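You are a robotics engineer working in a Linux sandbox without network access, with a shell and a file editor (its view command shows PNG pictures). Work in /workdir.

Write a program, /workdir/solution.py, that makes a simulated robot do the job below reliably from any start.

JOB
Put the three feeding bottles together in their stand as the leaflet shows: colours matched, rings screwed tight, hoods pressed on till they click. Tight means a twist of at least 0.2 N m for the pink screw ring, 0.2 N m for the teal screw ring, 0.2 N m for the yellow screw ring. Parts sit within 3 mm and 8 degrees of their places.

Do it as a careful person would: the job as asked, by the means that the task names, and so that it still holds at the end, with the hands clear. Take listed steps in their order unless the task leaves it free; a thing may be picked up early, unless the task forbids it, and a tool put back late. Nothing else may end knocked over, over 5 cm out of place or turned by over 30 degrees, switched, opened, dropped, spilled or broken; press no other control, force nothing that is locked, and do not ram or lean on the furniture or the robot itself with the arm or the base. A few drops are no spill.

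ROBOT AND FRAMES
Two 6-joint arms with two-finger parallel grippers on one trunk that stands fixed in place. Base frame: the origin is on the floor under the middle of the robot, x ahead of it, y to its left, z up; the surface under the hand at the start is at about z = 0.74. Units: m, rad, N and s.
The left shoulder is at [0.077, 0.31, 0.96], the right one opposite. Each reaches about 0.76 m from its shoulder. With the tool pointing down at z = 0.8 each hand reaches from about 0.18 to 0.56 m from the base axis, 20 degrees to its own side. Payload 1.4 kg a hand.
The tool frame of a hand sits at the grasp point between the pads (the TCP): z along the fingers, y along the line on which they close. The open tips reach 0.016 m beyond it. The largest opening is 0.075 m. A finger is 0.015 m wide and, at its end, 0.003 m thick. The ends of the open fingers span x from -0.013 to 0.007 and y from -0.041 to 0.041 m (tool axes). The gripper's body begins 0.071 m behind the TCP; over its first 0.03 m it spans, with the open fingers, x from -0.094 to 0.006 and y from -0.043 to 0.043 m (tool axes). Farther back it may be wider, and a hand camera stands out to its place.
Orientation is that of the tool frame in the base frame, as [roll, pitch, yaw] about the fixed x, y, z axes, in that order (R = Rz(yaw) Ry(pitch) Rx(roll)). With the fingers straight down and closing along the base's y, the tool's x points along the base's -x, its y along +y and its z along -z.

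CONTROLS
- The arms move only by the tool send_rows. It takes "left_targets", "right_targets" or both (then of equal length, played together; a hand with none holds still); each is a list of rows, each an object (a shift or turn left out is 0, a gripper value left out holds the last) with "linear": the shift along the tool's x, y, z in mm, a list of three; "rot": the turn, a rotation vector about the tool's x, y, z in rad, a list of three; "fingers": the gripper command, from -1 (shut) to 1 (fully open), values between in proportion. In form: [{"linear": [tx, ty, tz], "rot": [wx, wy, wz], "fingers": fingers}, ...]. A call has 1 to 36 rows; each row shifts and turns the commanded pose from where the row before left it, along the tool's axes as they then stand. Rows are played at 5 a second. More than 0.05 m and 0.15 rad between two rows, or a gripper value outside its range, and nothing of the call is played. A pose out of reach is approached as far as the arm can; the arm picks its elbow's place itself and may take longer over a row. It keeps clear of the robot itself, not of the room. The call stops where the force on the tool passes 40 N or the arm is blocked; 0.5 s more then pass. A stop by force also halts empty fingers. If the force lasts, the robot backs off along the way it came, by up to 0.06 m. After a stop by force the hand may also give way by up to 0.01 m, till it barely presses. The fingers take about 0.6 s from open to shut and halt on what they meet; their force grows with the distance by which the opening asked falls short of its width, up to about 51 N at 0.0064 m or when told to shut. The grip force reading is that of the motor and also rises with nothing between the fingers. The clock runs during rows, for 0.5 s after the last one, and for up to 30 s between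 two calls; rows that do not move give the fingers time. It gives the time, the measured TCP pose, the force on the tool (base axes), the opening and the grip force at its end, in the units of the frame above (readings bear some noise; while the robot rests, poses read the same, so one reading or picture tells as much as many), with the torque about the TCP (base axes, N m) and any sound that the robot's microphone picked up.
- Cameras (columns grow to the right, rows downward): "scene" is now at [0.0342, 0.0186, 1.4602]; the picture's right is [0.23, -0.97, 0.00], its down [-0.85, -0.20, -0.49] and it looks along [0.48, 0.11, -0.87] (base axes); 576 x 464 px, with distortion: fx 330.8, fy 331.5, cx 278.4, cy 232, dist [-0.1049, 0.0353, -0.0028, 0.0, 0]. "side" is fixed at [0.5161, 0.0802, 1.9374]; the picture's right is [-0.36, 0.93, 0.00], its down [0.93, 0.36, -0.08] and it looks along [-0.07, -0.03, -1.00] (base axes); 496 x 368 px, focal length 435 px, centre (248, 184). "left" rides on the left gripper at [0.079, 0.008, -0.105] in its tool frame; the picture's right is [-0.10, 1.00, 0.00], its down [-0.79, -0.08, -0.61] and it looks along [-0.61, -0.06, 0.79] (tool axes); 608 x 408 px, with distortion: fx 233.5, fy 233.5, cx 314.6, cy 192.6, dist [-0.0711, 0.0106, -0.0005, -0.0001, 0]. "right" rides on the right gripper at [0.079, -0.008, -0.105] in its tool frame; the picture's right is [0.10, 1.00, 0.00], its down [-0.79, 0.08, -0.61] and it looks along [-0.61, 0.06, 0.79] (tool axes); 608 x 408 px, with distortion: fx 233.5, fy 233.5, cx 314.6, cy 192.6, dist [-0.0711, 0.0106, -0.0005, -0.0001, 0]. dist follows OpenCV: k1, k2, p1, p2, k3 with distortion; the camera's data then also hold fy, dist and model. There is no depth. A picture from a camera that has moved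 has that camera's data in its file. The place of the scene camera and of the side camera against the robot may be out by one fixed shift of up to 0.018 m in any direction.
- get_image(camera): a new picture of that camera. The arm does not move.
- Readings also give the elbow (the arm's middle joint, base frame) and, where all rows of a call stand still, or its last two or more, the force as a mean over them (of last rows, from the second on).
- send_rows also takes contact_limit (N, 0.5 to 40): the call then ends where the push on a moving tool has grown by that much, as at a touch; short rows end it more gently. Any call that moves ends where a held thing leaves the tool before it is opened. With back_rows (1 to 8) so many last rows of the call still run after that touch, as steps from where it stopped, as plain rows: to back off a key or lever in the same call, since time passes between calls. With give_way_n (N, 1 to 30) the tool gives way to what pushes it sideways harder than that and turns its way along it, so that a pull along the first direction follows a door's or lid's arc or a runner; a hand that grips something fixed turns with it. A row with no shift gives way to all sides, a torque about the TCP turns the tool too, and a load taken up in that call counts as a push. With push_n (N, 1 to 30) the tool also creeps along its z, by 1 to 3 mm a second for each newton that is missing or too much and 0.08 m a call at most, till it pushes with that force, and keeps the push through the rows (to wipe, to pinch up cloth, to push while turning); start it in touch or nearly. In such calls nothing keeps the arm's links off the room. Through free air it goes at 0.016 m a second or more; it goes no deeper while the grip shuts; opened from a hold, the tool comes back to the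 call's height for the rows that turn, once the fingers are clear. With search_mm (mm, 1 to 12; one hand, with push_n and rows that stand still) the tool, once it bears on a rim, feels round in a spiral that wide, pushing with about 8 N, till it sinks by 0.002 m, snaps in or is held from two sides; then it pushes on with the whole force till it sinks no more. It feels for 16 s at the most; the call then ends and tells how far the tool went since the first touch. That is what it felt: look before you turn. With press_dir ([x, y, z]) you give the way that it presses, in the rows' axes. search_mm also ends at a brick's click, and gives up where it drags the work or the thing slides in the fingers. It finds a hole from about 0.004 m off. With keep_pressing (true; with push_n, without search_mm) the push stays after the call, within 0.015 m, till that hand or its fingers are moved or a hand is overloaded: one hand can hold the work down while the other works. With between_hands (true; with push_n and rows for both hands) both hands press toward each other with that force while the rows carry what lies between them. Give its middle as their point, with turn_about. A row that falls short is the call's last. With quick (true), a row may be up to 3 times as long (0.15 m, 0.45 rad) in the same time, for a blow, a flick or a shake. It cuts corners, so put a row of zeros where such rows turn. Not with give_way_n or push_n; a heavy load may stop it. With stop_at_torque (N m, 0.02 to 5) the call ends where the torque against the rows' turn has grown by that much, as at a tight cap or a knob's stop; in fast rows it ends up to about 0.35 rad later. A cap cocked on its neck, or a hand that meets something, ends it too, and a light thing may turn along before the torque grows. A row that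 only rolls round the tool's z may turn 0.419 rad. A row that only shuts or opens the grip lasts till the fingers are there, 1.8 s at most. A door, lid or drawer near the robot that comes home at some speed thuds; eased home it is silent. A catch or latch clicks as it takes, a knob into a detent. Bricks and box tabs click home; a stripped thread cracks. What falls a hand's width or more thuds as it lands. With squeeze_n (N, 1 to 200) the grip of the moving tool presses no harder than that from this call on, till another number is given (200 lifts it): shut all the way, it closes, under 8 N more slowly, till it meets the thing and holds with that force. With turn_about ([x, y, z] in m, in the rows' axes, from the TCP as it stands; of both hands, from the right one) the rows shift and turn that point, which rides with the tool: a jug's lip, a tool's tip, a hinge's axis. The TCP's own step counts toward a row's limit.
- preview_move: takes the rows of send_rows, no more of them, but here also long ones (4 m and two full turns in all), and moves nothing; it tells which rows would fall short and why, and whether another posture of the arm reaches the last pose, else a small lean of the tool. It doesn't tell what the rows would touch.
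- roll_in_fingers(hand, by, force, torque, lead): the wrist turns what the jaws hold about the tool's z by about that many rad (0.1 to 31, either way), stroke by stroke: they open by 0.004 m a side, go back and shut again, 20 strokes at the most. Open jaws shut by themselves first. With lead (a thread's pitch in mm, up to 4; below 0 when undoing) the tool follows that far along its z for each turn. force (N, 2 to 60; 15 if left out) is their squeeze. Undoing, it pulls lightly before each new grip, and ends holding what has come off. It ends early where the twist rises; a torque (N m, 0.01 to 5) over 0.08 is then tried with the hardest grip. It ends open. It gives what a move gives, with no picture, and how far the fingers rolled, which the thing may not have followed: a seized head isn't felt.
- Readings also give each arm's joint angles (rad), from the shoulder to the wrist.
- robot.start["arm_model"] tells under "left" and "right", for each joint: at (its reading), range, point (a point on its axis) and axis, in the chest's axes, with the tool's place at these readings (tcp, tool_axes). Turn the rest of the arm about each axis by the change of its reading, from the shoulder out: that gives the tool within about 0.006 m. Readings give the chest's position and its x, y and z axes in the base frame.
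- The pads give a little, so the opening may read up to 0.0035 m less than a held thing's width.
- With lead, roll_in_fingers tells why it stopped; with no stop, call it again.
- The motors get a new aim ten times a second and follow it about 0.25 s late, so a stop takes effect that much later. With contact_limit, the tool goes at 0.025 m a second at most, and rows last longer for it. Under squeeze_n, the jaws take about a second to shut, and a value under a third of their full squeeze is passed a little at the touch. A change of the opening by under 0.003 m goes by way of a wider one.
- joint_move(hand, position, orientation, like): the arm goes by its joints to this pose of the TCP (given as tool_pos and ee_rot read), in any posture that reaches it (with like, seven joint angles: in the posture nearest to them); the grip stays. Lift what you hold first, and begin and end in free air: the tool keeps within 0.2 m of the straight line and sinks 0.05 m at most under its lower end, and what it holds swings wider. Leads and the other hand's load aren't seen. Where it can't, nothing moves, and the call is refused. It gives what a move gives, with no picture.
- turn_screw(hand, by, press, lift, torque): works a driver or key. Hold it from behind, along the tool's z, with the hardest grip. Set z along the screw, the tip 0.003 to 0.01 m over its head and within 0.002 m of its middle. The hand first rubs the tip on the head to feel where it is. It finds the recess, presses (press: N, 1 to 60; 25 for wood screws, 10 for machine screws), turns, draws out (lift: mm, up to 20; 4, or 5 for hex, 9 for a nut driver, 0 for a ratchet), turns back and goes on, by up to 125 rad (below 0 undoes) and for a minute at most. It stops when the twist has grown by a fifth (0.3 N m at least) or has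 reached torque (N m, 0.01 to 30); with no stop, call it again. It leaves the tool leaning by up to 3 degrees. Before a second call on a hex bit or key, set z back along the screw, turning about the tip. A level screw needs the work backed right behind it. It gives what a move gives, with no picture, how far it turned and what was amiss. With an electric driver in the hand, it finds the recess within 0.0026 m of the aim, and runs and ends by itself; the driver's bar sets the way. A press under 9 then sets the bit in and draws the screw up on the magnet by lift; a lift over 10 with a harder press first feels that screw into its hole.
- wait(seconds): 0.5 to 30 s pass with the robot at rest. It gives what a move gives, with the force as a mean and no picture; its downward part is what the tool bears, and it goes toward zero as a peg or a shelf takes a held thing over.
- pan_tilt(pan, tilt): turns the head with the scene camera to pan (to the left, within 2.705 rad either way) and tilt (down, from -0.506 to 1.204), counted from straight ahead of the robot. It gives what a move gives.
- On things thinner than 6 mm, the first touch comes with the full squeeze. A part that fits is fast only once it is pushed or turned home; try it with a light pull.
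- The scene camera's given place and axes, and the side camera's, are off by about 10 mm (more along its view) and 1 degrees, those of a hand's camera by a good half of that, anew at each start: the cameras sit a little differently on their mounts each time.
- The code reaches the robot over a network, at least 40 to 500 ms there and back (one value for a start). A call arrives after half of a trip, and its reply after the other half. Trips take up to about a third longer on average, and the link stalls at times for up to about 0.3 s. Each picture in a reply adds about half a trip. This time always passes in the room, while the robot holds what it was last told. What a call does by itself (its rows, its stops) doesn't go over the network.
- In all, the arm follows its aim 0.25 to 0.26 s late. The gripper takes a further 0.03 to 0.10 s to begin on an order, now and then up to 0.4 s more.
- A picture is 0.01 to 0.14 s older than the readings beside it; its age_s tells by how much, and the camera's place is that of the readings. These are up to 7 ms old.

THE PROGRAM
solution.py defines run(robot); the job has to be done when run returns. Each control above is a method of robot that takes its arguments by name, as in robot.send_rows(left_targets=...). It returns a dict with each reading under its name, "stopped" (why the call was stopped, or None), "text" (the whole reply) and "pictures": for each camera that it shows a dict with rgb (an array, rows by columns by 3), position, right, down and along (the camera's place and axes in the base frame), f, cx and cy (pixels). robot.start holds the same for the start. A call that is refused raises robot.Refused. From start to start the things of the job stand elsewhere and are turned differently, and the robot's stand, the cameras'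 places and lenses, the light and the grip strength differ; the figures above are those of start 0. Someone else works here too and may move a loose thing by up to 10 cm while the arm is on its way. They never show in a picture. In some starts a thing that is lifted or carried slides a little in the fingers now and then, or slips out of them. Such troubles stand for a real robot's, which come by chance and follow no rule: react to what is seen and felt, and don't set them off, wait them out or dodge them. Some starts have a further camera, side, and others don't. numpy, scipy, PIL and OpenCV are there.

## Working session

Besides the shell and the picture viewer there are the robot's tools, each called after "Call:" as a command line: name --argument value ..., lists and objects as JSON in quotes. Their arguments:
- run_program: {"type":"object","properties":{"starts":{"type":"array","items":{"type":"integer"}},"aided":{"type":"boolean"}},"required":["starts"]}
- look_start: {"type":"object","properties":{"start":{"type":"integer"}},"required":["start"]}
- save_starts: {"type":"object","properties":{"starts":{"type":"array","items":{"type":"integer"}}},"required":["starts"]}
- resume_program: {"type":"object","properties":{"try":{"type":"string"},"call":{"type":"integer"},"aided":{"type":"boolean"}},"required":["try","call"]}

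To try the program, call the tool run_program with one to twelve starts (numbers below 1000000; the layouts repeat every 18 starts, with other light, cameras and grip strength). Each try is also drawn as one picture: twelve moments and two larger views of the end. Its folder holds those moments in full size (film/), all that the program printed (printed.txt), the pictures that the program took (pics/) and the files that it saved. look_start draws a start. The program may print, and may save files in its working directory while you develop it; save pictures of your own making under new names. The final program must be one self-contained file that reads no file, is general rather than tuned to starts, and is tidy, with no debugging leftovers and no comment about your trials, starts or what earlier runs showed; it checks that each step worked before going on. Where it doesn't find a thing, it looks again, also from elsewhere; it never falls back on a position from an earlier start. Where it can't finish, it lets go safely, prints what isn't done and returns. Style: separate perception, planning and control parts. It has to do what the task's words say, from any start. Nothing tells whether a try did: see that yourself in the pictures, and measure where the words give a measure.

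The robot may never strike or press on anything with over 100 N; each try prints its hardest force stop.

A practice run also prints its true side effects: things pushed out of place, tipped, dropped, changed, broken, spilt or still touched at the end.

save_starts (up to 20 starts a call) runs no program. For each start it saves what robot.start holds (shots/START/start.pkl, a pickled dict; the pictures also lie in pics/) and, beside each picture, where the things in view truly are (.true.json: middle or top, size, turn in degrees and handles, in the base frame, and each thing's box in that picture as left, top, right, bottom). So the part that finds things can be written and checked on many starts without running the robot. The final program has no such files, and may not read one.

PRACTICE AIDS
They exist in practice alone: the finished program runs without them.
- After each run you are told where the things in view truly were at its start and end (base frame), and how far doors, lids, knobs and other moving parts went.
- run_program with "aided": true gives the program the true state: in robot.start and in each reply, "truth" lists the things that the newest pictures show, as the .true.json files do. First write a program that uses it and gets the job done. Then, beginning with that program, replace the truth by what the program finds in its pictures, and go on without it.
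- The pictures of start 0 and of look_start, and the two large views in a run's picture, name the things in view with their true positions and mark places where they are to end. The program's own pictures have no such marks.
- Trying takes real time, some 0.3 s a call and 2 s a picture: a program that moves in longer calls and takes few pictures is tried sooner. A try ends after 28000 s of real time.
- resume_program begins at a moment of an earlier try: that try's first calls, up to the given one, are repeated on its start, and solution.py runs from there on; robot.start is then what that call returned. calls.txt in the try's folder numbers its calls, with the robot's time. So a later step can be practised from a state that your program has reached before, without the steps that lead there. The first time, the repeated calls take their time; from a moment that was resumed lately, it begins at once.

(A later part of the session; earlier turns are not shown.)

View /workdir/runs/052_start136/film.png

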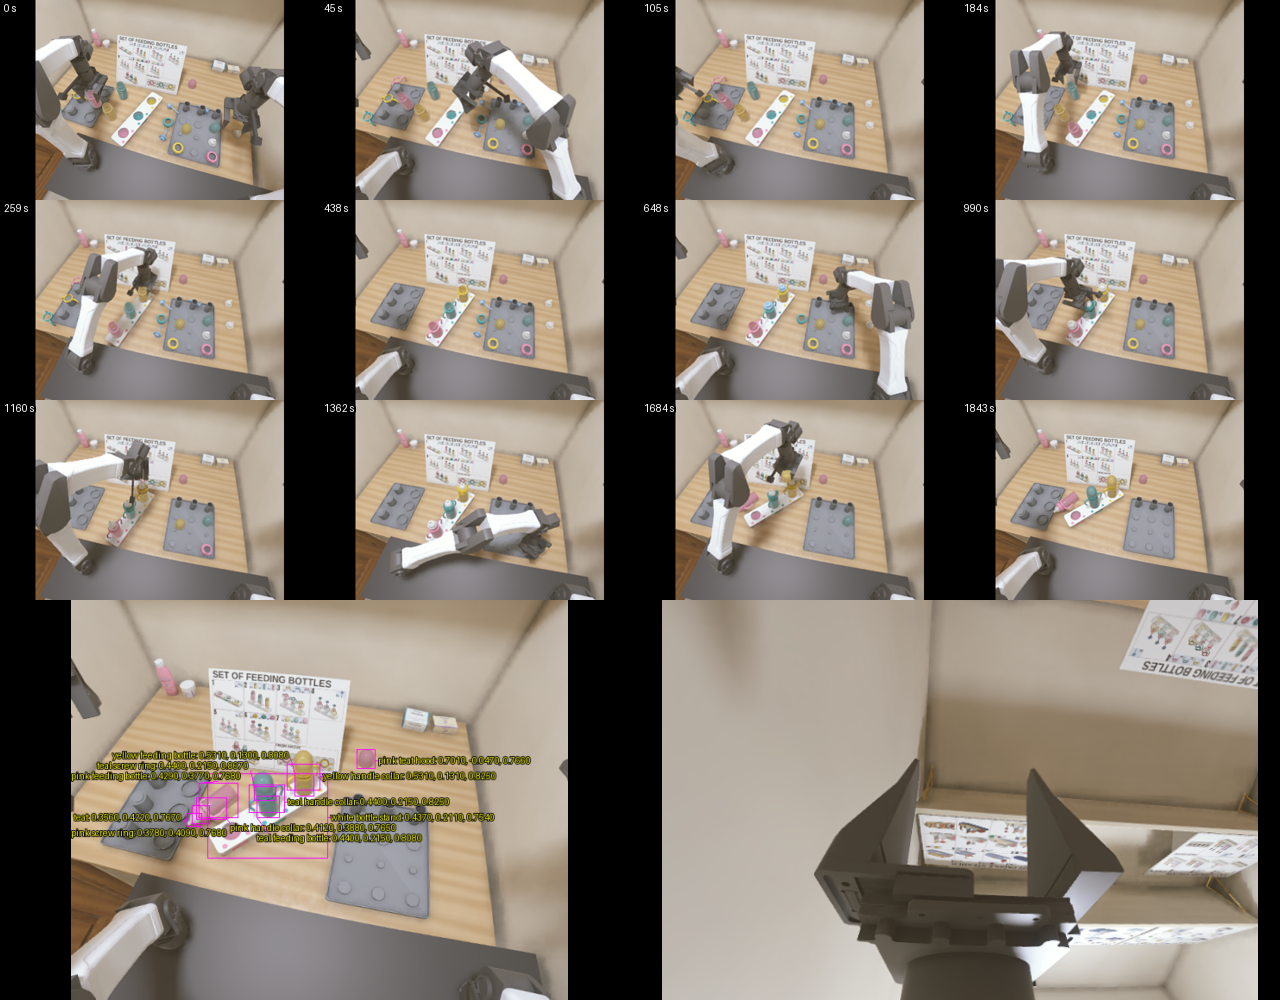

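View /workdir/runs/052_start137/film.png

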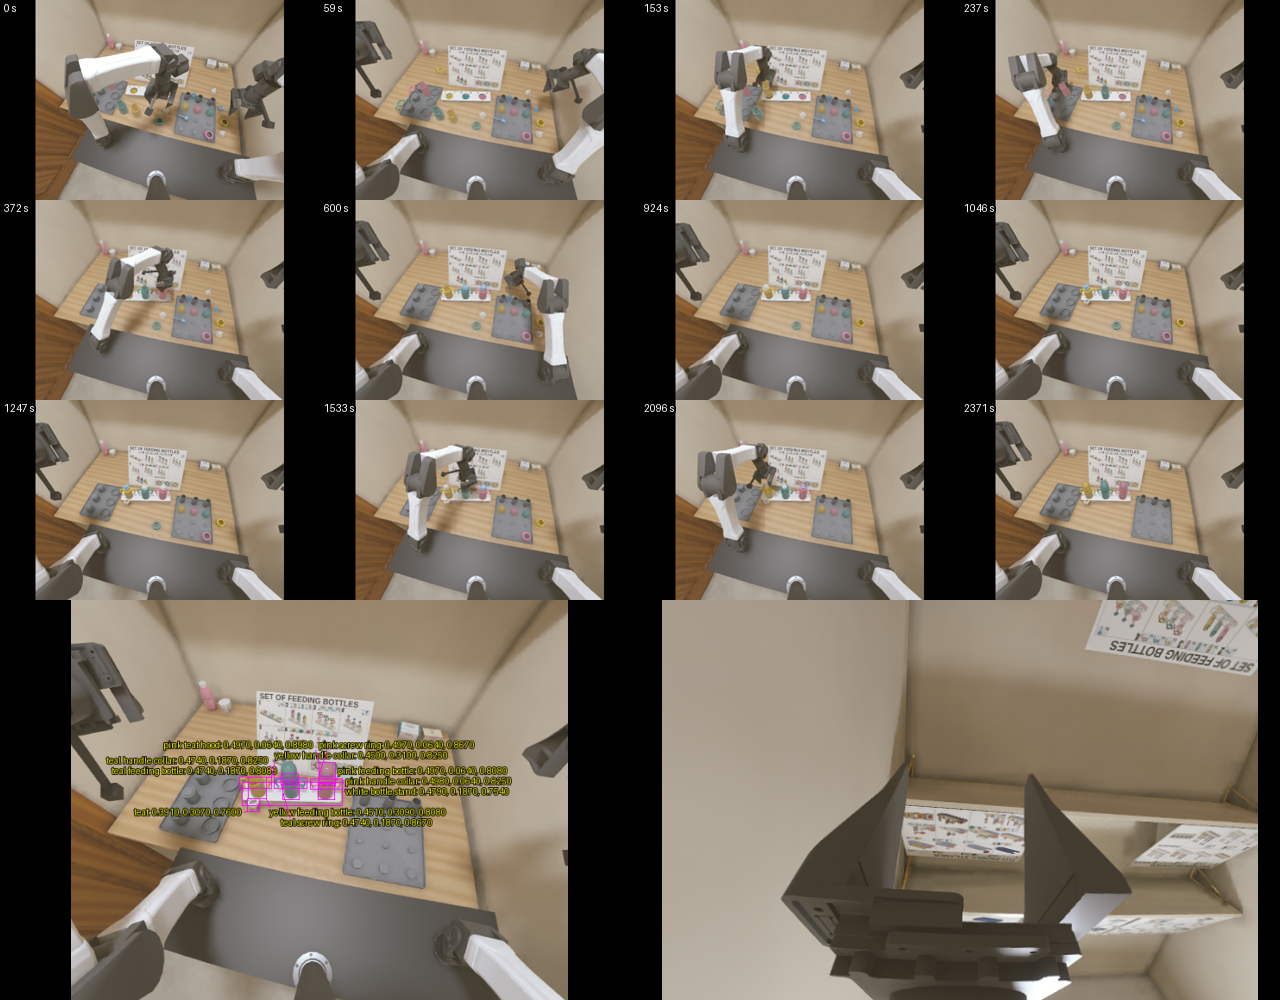

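View /workdir/runs/052_start139/film.png

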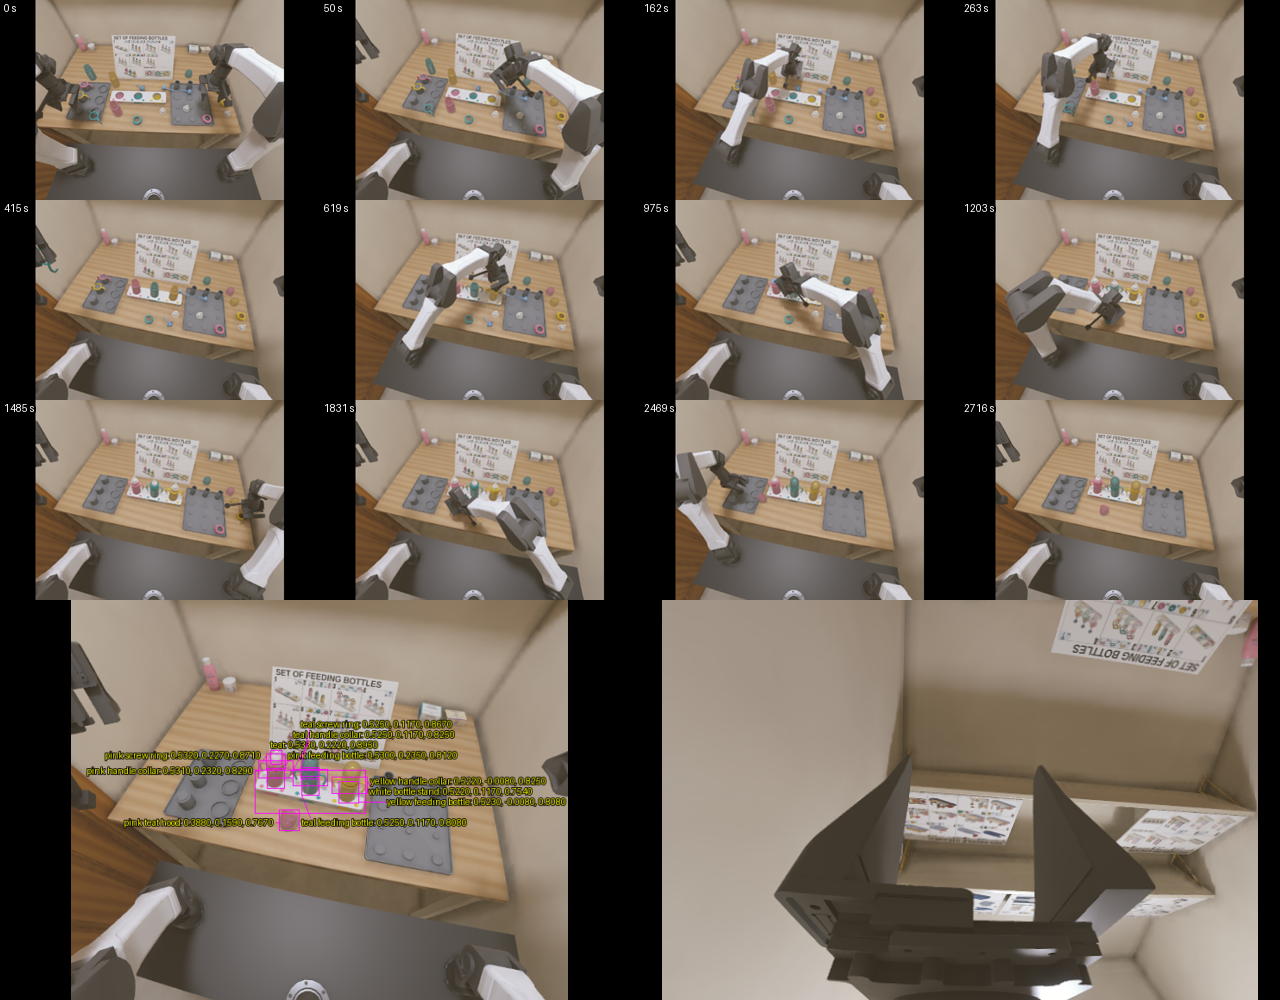

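```bash
cd /workdir; wc -l src/*; cat src/e_job.py
```

```text
   318 src/a_base.py
   908 src/b_see.py
   552 src/c_plan.py
   193 src/d_control.py
   564 src/e_job.py
     4 src/z_debug.py
  2539 total
# ======================================================================================
# The job
# ======================================================================================

# how hard a bottle is pressed down, in N: while all of it is turned, along the free thread, and at the thread's end
LIGHT_PRESS, EASY_PRESS, FIRM_PRESS = 1, 16, 27
TASKS = STEPS + ("handles",)


class Job:
    TRIES = 8

    def __init__(self, robot):
        self.world = World()
        self.link = Link(robot, self.world)
        self.planner = Planner(self.world)
        self.arms = {hand: Arm(self.link, hand) for hand in HANDS}
        self.bottles = {part.colour: part for part in self.world.parts if part.kind == "bottle"}
        self.done = set()
        self.turned = dict.fromkeys(COLOURS, 0.0)
        self.hemmed_in = set()
        self.catches = Counter()

    # ---- moving

    def go(self, arm, joints):
        other = self.arms[HANDS[arm.hand == "left"]]
        if joints is not PARKED[arm.hand]:
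            self.park(other)
        if not np.isfinite(joints).all():
            raise Trouble(f"out of the {arm.hand} arm's reach")
        arm.travel(self.planner.path(arm.hand, joints, arm.gap, arm.load))

    def park(self, arm):
        if norm(arm.tool.joints - PARKED[arm.hand]) > 0.2:
            self.go(arm, PARKED[arm.hand])

    # ---- looking

    def look(self, camera, review=()):
        """Take a picture and bring the world up to date; gives the things seen."""
        picture = self.link.picture(camera)
        return self.world.track(picture) | self.world.discover(picture, review)

    def look_at(self, arm, thing, near=None, used=()):
        points = carry(thing.pose, thing.shape.points)
        points = points[points[:, 2] > points[:, 2].max() - 0.05]
        subject = [thing] + self.world.parts_at(thing.pose) * (thing.kind != "collar")
        self.go(arm, self.planner.view(arm.hand, points[:: len(points) // 15], arm.gap, arm.load, near, subject,
                                       0.17 + 0.03 * len(used), used))

    def inspect(self, arm, thing, near=None):
        """Look at a thing from close by, and from elsewhere if it is not seen; tells whether it was."""
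        used = []
        for _ in range(3):
            self.look_at(arm, thing, near, used)
            before = thing.pose
            if thing in self.look(arm.hand, [thing]):
                if norm(thing.position - before[:3, 3]) < 0.012:
                    return True
            used.append(self.world.cameras[arm.hand].position)
        return False

    def overview(self):
        """Look at the whole table with the head's camera."""
        for arm in self.arms.values():
            self.park(arm)
        return self.look("scene")

    def sweep(self, arm, spots, until=lambda: False):
        """Look down at spots of the table from high up."""
        for spot in spots:
            if until():
                break
            points = spot + revolve([(0.05, 0.03), (0.11, 0.03)], np.arange(8) * np.pi / 4)
            try:
                self.go(arm, self.planner.view(arm.hand, points, arm.gap, subject=self.world.things, distance=0.33))
            except Trouble as trouble:
                print(f"Looking round: {trouble}")
            self.look(arm.hand, [part for part in self.world.parts if part.kind in ("straw", "collar")])

    def tour(self, until=lambda: False):
        """Look at every region of the table with the hands' cameras."""
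        table, half = self.world.table
        for hand, side in (("right", -1), ("left", 1)):
            spots = np.array([(-0.7, 0.05), (-0.2, 0.05), (-0.1, 0.4), (-0.1, 0.7), (-0.65, 0.75), (-0.65, 0.45)])
            self.sweep(self.arms[hand], carry(table, np.c_[spots * half * (1, side), np.zeros(len(spots))]), until)

    def survey(self):
        """Raise the arms out of the way, learn how the cameras sit, and find everything."""
        world = self.world
        for arm in self.arms.values():
            arm.synchronise()
            arm.travel(densify(np.array([arm.tool.joints, PARKED[arm.hand]]), 0.025))
        self.link.call("pan_tilt", pan=0.2, tilt=1.0)
        scene = self.link.picture("scene")
        world.find_table(scene)
        world.find_leaflet(scene)
        world.discover(scene)
        for arm, opening in product(self.arms.values(), (0.038, 0.056, 0.075)):
            arm.open(opening)
            world.measure(self.link.picture(arm.hand), world.grippers[arm.hand])
        self.tour()
        world.find_table(scene)
        world.find_leaflet(scene)
        self.tour(lambda: all(thing.times_seen > 1 for thing in world.things if thing is not world.leaflet))

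    def find(self, things):
        """Look everywhere for things that are lost."""
        def all_found():
            return not any(thing.lost for thing in things)

        for thing in things:
            thing.may_have_fallen |= thing.lost
        self.overview()
        self.tour(all_found)

    # ---- taking and setting down

    def nearer_arm(self, thing):
        return self.arms[min(HANDS, key=lambda hand: norm(thing.position - ARM_BASE[hand]))]

    def holder(self, part):
        return next((arm for arm in self.arms.values() if arm.load is part), None)

    def route(self, part, colour):
        when = "early" if part in self.hemmed_in else "now"
        return Route(self.planner, part, self.world.seat(part.kind, colour), when)

    def pick(self, part, colour):
        """Take a part with whichever hand serves best; gives that arm."""
        pick = self.route(part, colour).best_pick()
        for _ in range(3):
            arm = self.arms.get(pick.hand) or self.nearer_arm(part)
            part.loosen(part.spread((2, 2, 0), (0, 0, 2)))
            if not self.inspect(arm, part, None if pick.hand is None else part.pose @ pick.grasp):
                part.misses += 2
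                raise Trouble(f"the {part} is not where it was")
            pick = self.route(part, colour).best_pick(arm.hand)
            if pick.hand == arm.hand:
                break
        else:
            raise Trouble(f"no way to take the {part}")
        arm.open(pick.site.opening * MM)
        before, target = part.pose, part.pose @ pick.grasp
        part.tried_grasps.append(target)
        over_top = np.clip(carry(before, part.shape.points)[:, 2].max() - target[2, 3] + 0.022, 0.025, 0.055)
        hovers = arm.tool.solve(backed_off(target, np.linspace(over_top, 0.025, 5)[:, None]))
        self.go(arm, hovers[np.argmax(np.isfinite(posture_cost(hovers - arm.tool.offset)))])
        self.look(arm.hand)
        if norm(part.position - before[:3, 3]) > 5 * MM or part.refuted and len(part.tried_grasps) < 4:
            raise Trouble(f"the {part} has moved")
        self.close_on(arm, part, pick)
        arm.back_off(ENTRIES[part.kind].clear if self.world.parts_at(before) else 0.03)
        self.look(arm.hand)
        return arm

    def close_on(self, arm, part, pick):
        target, site = part.pose @ pick.grasp, pick.site
        arm.settle(backed_off(target, 0.016), site.contact, tries=2)
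        arm.settle(target, site.contact, tries=3)
        arm.grip(SQUEEZE[part.kind] * site.firmness)
        spread = (0.7, 0.4, 0.7), 3 if part.kind in ("collar", "straw") else 0.7
        if abs(arm.gap / MM + 1 - site.width) > max(5, 0.2 * site.width):
            hard_to_get = part.kind == "straw" and (arm.stretched or site.cost > 2)
            if not (hard_to_get and 3 * MM < arm.gap < 44 * MM):
                arm.open(site.opening * MM)
                arm.back_off(0.04)
                part.loosen(part.spread((6, 6, 1), (1, 1, 12)))
                part.may_have_fallen, part.sightings = True, []
                raise Trouble(f"the fingers did not close well on the {part}")
            site, spread = site.makeshift(arm.gap), (3, 12)
        part.place(arm.tool, site.squared(part.kind, inv(arm.tool.pose) @ part.pose), *spread, site.contact)
        arm.load, arm.site = part, site

    def hover(self, arm, goal, height):
        """Carry the load to a height over its goal, and look at how it lies in the fingers."""
        self.go(arm, arm.tool.solve(shift(height * Z) @ goal @ inv(arm.load.local)))
        self.look(arm.hand)

    @staticmethod
    def carrying(arm, goal, height=0.0):
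        """The tool pose that holds the load at a height over a goal."""
        return shift(height * Z) @ goal @ inv(arm.load.local)

    def let_go(self, arm):
        arm.load.tried_grasps = []
        arm.open(arm.site.opening * MM)
        arm.back_off(0.03, speed=6 * MM)

    def set_down(self, arm, goal):
        """Put the load on the table, which it meets early if it has slid down in the fingers."""
        part = arm.load
        self.hover(arm, goal, 0.03)
        with suppress(HeldOff):
            arm.settle(self.carrying(arm, goal, 6 * MM), tries=2)
        arm.glide(self.carrying(arm, goal, -1 * MM), speed=2 * MM, learn=False)
        part.place(None, shift((part.position - goal[:3, 3]) * (1, 1, 0)) @ goal, (4, 4, 1), 4)
        self.let_go(arm)

    # ---- putting parts on

    def is_down(self, arm, goal):
        part = arm.load
        return part.position[2] - goal[2, 3] < ENTRIES[part.kind].good or part.kind == "hood" and self.link.heard_click

    def lower(self, arm, goal):
        """Lower the load straight into its seat; where it catches on a rim, lift it and try a little to each side."""
        part, entry = arm.load, ENTRIES[arm.load.kind]
        foot = carry(part.local, part.shape.points[:, 2].min() * Z)[0]
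        inward = np.arctan2(*(ARM_BASE[arm.hand] - goal[:3, 3])[1::-1])
        for aside in np.r_[[0 * Z], revolve([(entry.aside, 0)], inward + np.array([0, 90, 270, 180]) * DEG)]:
            if aside.any():
                arm.glide(shift(8 * MM * Z) @ arm.tool.pose,
                          self.carrying(arm, shift(aside) @ goal, entry.touch + 6 * MM), learn=False)
            arm.settle(self.carrying(arm, shift(aside) @ goal, entry.touch), foot)
            arm.glide(self.carrying(arm, shift(aside) @ goal, entry.aim), speed=2.5 * MM, learn=False)
            if self.is_down(arm, goal):
                return

    def slip_over(self, arm, goal):
        """Hook one side of a collar over the neck, draw it in against the neck, then level and lower it."""
        entry, underside = ENTRIES["collar"], 20 * MM * Z

        def hooked(side, degrees, aside, height):
            tipped = about(underside, spin(X, -side * degrees * DEG))
            return self.carrying(arm, goal @ shift(side * aside * MM * Y) @ tipped, entry.touch + height * MM)

        ways = np.array([[hooked(side, tip, 4, 9), hooked(side, tip, 4, 0),
                          hooked(side, tip, -2, 0), hooked(side, 0, -1, -5)]
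                         for tip in (14, 8) for side in (-1, 1)])
        terrain = Terrain(self.world, self.world.parts_at(goal))
        costs = self.planner.costs(terrain, arm.hand, ways[:, 1], arm.gap, lift=0.017) + (0, 0, 8, 8)
        first, *rest = ways[np.argmin(costs)]
        arm.settle(first, arm.site.contact)
        arm.glide(*rest, self.carrying(arm, goal, entry.aim), speed=2.5 * MM, learn=False)

    def put_on(self, arm, colour, goal):
        """Take the load into its seat, and feel by its height whether it got there."""
        part, entry = arm.load, ENTRIES[arm.load.kind]
        turn = inv(self.world.seat(part.kind, colour)) @ goal
        self.hover(arm, goal, entry.clear)
        moved, goal = goal[:3, 3], self.world.seat(part.kind, colour) @ turn
        if norm(goal[:3, 3] - moved) > 8 * MM:
            raise Trouble("the stand has moved")
        self.link.heard_click = False
        (self.slip_over if part.kind == "collar" else self.lower)(arm, goal)
        if not self.is_down(arm, goal):
            arm.glide(self.carrying(arm, goal, entry.clear), learn=False)
            self.doubt_stand(colour)
            self.catches[part] += 1
            if self.catches[part] % 2 == 0:
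                arm.site = arm.site.makeshift(arm.gap)
            raise Trouble(f"the {part} did not go down into its seat")
        if part.kind == "hood":
            self.press_home(arm, goal)
            goal = shift((SEATS["hood"] - HOOD_ON_RING) * Z) @ goal
        self.attach(part, colour, goal)
        self.let_go(arm)

    def attach(self, part, colour, pose):
        """Take it that a part sits in its place, and moves with its bottle from now on."""
        parent = self.world.stand if part.kind == "bottle" else self.bottles[colour]
        part.place(parent, inv(parent.pose) @ pose, 0.6, (0.3, 0.3, 6))
        part.may_have_fallen = False
        self.doubt_stand(colour)

    def doubt_stand(self, colour):
        """Work on a bottle may shift it in its well, and the stand on the table."""
        stand, bottle = self.world.stand, self.bottles[colour]
        stand.loosen(stand.spread((0.7, 0.7, 0), (0, 0, 0.3)))
        if bottle.parent is stand:
            bottle.loosen(bottle.spread((0.6, 0.6, 0), 0))

    def press_home(self, arm, goal):
        """Press a hood down, harder and harder, till it clicks or the push is far more than a click takes."""
        pose, force = self.carrying(arm, goal, -3 * MM), 0
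        for wanted in np.minimum((7, 10, 14, 19), press_limit(arm.tool.joints[None])[0]):
            arm.push([pose] * 4, np.linspace(force, wanted, 4)[:, None] * PRESS, goal[:3, 3])
            force = wanted
            if self.link.heard_click:
                break
        arm.push([pose] * 4, np.linspace(force, 1, 4)[:, None] * PRESS, goal[:3, 3])

    def check_seated(self, arm, part, colour):
        """Look whether a part sits straight and fully down; if it does not, its step is to be done again."""
        used, askew = [], []
        while len(used) < 3 and len(askew) < 2:
            self.look_at(arm, part, arm.tool.pose, used)
            picture = self.link.picture(arm.hand)
            self.world.track(picture, leave_out=[part])
            seen, pose = self.world.seen_askew(picture, part)
            if seen and pose is None:
                return
            askew += [pose] if seen else []
            used.append(picture.camera.position)
        if askew:
            part.place(None, askew[-1], 2.5, 5)
            part.may_have_fallen = part.kind == "straw"
        else:
            seat = part.parent, part.local
            part.lose()
            self.find([part])
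            if not part.known:
                part.place(*seat, 0.6, (0.3, 0.3, 6))
                return
        raise Trouble(f"the {part} is not in its seat")

    # ---- screwing

    def grip_to_turn(self, part, angle, press):
        """Grip a ring or hood where it can best be turned; gives the arm, its pose and the stroke."""
        stand = self.world.stand.pose
        along_stand = (stand @ spin(Z, np.array([-30, 0, 30, 150, 180, 210]) * DEG))[:, :3, 0]
        sides = along_stand if press == FIRM_PRESS else [np.zeros(3)]

        def worth(stroke):
            way = norm(self.arms[stroke.hand].tool.position - part.position)
            return stroke.merit - 0.3 * (way + stroke.side @ stand[:3, 1])

        strokes = [self.planner.stroke(hand, part, abs(angle), press, side) for hand in HANDS for side in sides]
        stroke = max(strokes, key=worth)
        if stroke.start is None:
            raise Trouble(f"no way to turn the {part}")
        arm, site = self.arms[stroke.hand], SITES[part.kind][0]
        start = spin(Z, -stroke.angle * (angle < 0)) @ stroke.start
        arm.open(STROKE_OPENING)
        self.go(arm, arm.tool.solve(shift(part.position + 0.03 * Z) @ start))
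        self.look(arm.hand)
        pose = shift(part.position) @ start
        arm.settle(pose, site.contact)
        arm.grip(200)
        if abs(arm.gap / MM + 1 - site.width) > 3:
            arm.open(STROKE_OPENING)
            raise Trouble(f"the fingers did not close well on the {part}")
        return arm, pose, stroke

    def twist(self, part, angle, press, wedge=0.0):
        """One stroke of up to an angle, clockwise if positive; gives the angle turned and whether the twist grew tight.

        The bottle is loose in its well. It is pressed down to keep it from turning along; for
        the hard end of the thread it is also leant, so that it wedges against the wall of the well.
        """
        arm, pose, stroke = self.grip_to_turn(part, angle, press)
        centre, leaning, wrench = part.position, stroke.side.any(), holding(stroke.side, stroke.press, wedge)

        def held(turn, lean):
            sunk = THREAD_PITCH * turn / (2 * np.pi) * (press != LIGHT_PRESS)
            return wedging(centre, stroke.side, lean) @ shift(-sunk * Z) @ about(centre, spin(Z, -turn)) @ pose

        shares = np.linspace(0, 1, 6)
        phases = [(lean, 3 * lean * PRESS) for lean in shares if leaning]
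        phases += [(1, wrench * share) for share in shares[1:]]
        stopped = arm.push([held(0, lean) for lean, _ in phases], [push for _, push in phases], centre)
        if not stopped:
            turns = np.linspace(0, np.sign(angle) * stroke.angle, 2 + int(stroke.angle / (3 if leaning else 7) / DEG))
            stopped = arm.push([held(turn, 1) for turn in turns], [wrench] * len(turns), centre, stop_at_torque=TIGHT)
        turned = np.sign(angle) * (wrap(-np.sign(angle) * yaw_of(arm.tool.pose @ inv(held(0, 1))) - 2.5) + 2.5)
        arm.push([held(turned, lean) for lean, _ in phases[::-1]] + [held(turned, 0)],
                 [push * (not stopped) for _, push in phases[::-1]] + [0 * PRESS], centre)
        arm.open(STROKE_OPENING)
        arm.back_off(0.022, speed=6 * MM)
        self.doubt_stand(part.colour)
        return turned, "torque" in (stopped or "")

    def handle_turn(self, colour, doubt):
        """Look how far a bottle's handles stand turned, anticlockwise, from the line of the stand."""
        collar = self.world.part("collar", colour)
        arm = min(self.arms.values(), key=lambda arm: norm(arm.tool.position - collar.position))
        collar.loosen(collar.spread(0, (0, 0, doubt)))
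        used = []
        for _ in range(4):
            if used:
                self.look_at(arm, collar, arm.tool.pose, used[1:])
            picture = self.link.picture(arm.hand)
            self.world.track(picture, leave_out=[collar])
            if self.world.find_turn(picture, collar):
                break
            used.append(picture.camera.position)
        return wrap(yaw_of(collar.pose) - yaw_of(self.world.stand.pose), np.pi)

    def screw(self, ring):
        """Turn a ring down its thread until the twist is high, or until it takes the held-down bottle along."""
        colour, handles, hard_strokes = ring.colour, self.handle_turn(ring.colour, 2), 0
        for _ in range(30):
            left = THREAD_TURN - self.turned[colour]
            firm = left < 50 * DEG or hard_strokes > 0
            angle = np.clip(left + 8 * DEG, 18 * DEG, 60 * DEG) if firm else left - 35 * DEG
            turned, tight = self.twist(ring, angle, FIRM_PRESS if firm else EASY_PRESS, 0.38 + 0.1 * hard_strokes)
            before, handles = handles, self.handle_turn(colour, 10)
            along = wrap(before - handles - 45 * DEG, np.pi) + 45 * DEG
            self.turned[colour] += turned - along
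            sunk = THREAD_PITCH * min(self.turned[colour], THREAD_TURN) / (2 * np.pi)
            ring.place(ring.parent, shift((RING_ON_THREAD - sunk) * Z), 0.3, 0)
            hard_strokes = (hard_strokes + 1) * (tight or along > 4 * DEG + 0.05 * turned)
            if hard_strokes and self.turned[colour] > THREAD_TURN - (0, 2, 5, 60, 200)[hard_strokes - 1] * DEG:
                return
            if hard_strokes > 4:
                break
        raise Trouble(f"the {ring} does not get tight")

    def make_click(self, hood):
        """Press a hood that has not clicked yet with the stronger arm, and ease it on with a slight turn."""
        for press in (14, 19, 24):
            if not self.link.heard_click:
                self.twist(hood, 4 * DEG, press)
        if not self.link.heard_click:
            raise Trouble(f"the {hood} does not click")

    def align_handles(self, grip, tolerance):
        """Turn a whole bottle, by its tight ring or its hood, until the handles are in line."""
        for _ in range(5):
            off = self.handle_turn(grip.colour, 5)
            if abs(off) < tolerance:
                return
            self.twist(grip, off, LIGHT_PRESS)
        raise Trouble(f"the {grip.colour} handles are not in line")

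    # ---- the steps

    def assemble(self, part, colour):
        """Do one step on one bottle, from whatever state it is in."""
        seat = self.world.seat(part.kind, colour)
        fell_in = part.may_have_fallen and norm(part.position - seat[:3, 3]) < 5 * MM and tilt_of(part.pose) < 8 * DEG
        if fell_in and part.kind != "hood" and not self.holder(part):
            self.attach(part, colour, shift(seat[:3, 3]) @ spin(Z, yaw_of(part.pose)))
            self.check_seated(self.nearer_arm(part), part, colour)
        for _ in range(4):
            if part.rides_on(self.world.stand):
                break
            arm = self.holder(part) or self.pick(part, colour)
            goal, final = self.route(part, colour).best_goal(arm.hand, arm.site)
            if final:
                self.aim(arm, colour, goal)
                goal, final = self.route(part, colour).best_goal(arm.hand, arm.site)
            if final:
                self.put_on(arm, colour, goal)
                if not (part.kind == "hood" and self.link.heard_click):
                    self.check_seated(arm, part, colour)
            else:
                self.set_down(arm, goal)
        if not part.rides_on(self.world.stand):
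            raise Trouble(f"the {part} is still on the table")
        if part.kind == "ring":
            self.screw(part)
            self.align_handles(part, 3.5 * DEG)
        if part.kind == "hood":
            self.make_click(part)

    def aim(self, arm, colour, goal):
        """Look at the seat past the load, from close to where the arm will work."""
        bottle, stand, used = self.bottles[colour], self.world.stand, []
        near = self.carrying(arm, goal, ENTRIES[arm.load.kind].clear)
        for _ in range(3):
            before = self.world.well(colour)[:3, 3]
            heights = [-0.039] if arm.load is bottle else [0.065, 0.045, 0]
            points = before + revolve([(0.03, height) for height in heights], np.arange(10) * np.pi / 5)
            subject, distance = self.world.parts_at(shift(before)), 0.17 + 0.03 * len(used)
            self.go(arm, self.planner.view(arm.hand, points, arm.gap, arm.load, near, subject, distance, used))
            seen = self.look(arm.hand) & {stand, *self.world.parts_at(self.world.well(colour))}
            if seen and norm(self.world.well(colour)[:3, 3] - before) < 0.012:
                return
            used.append(self.world.cameras[arm.hand].position)
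        stand.misses += 2
        raise Trouble("the stand is not where it was")

    def next_task(self, kind, colours, tries):
        """The part and the bottle to go on with; like parts are shared out so that they travel least."""
        for colour in colours:
            for part in self.world.parts_at(self.world.well(colour)):
                if part.kind == kind:
                    return part, colour
        parts = [part for part in self.world.parts
                 if part.kind == kind and part.known and not part.rides_on(self.world.stand)]
        held = [part for part in parts if part.parent is not None]
        pairs = [(part, colour) for part in held or parts for colour in colours
                 if part.colour == colour or part.colour not in COLOURS]
        if not pairs:
            raise Trouble(f"no {kind} is to be seen")
        if held or len(pairs) == 1:
            return min(pairs, key=lambda pair: norm(pair[0].position - self.world.well(pair[1])[:3, 3]))
        costs = {pair: min(self.route(*pair).best_pick().cost, 99) for pair in pairs}
        count = min(len(parts), len(colours))
        plans = [list(zip(some, order))
                 for some in permutations(parts, count) for order in permutations(colours, count)]
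        plan = min(plans, key=lambda plan: sum(costs.get(pair, 999) for pair in plan))
        return min(plan, key=lambda pair: costs.get(pair, 999) + 10 * tries[kind, pair[1]])

    def put_aside(self, arm):
        """Set the load down wherever that is easiest."""
        self.set_down(arm, self.planner.nearest_rest(arm.hand, arm.load, arm.site.opening * MM))

    def bring_forward(self, part):
        """Move a part to a handier place if the standing bottles would later bar the way to it."""
        colour = part.colour if part.colour in COLOURS else "teal"
        later = Route(self.planner, part, self.world.seat(part.kind, colour), "later").best_pick().cost
        self.hemmed_in = {part}
        for _ in range(4 * (later > 25 and self.route(part, colour).best_pick().cost < later - 12)):
            try:
                arm = self.holder(part) or self.pick(part, colour)
                self.set_down(arm, self.route(part, colour).best_goal(arm.hand, arm.site)[0])
                break
            except Trouble as trouble:
                print(f"Bringing the {part} forward: {trouble}")
        self.hemmed_in = set()

    def prepare(self, kind, colours):
        """Free the hands of other parts, and find what a step needs."""
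        for arm in self.arms.values():
            if arm.load and (arm.load.kind != kind or arm.load.colour in set(COLOURS) - set(colours)):
                self.put_aside(arm)
        kinds = ["stand"] if any(arm.load for arm in self.arms.values()) else ["stand", kind]
        needed = [thing for thing in self.world.things if thing.kind in kinds and thing.parent is None]
        if any(thing.misses > 1 or not thing.known for thing in needed):
            self.find(needed)

    def work(self):
        """Go on with the earliest step that is not done, until none is left or its bottle is given up."""
        self.survey()
        for part in self.world.parts:
            if part.known and part.kind != "bottle":
                self.bring_forward(part)
        tries = Counter()
        while todo := [(kind, colour) for kind in TASKS for colour in COLOURS
                       if (kind, colour) not in self.done and max(tries[task, colour] for task in TASKS) < self.TRIES]:
            kind, colour = todo[0]
            colours = [other for step, other in todo if step == kind]
            try:
                self.prepare(kind, colours)
                if kind == "handles":
                    self.align_handles(self.world.part("hood", colour), 5 * DEG)
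                else:
                    part, colour = self.next_task(kind, colours, tries)
                    self.assemble(part, colour)
                self.done.add((kind, colour))
                note = f", {self.turned[colour] / DEG:.0f} degrees down its thread" if kind == "ring" else ""
                print(f"The {kind} of the {colour} bottle: done{note}")
            except Trouble as trouble:
                print(f"The {kind} of the {colour} bottle: {trouble}")
                tries[kind, colour] += 1

    def finish(self):
        """Put down whatever is still held, take the hands away, and say what is left undone."""
        for arm in self.arms.values():
            try:
                if arm.load:
                    self.put_aside(arm)
                arm.open(WIDEST)
                self.park(arm)
            except Trouble as trouble:
                print(f"The {arm.hand} arm stays where it is: {trouble}")
        left = [f"{kind} of the {colour} bottle" for kind in TASKS for colour in COLOURS
                if (kind, colour) not in self.done]
        print("Not done: " + ", ".join(left) if left else "All three bottles are put together.")


def run(robot):
    job = Job(robot)
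    try:
        job.work()
    except Trouble as trouble:
        print(trouble)
    finally:
        job.finish()
```

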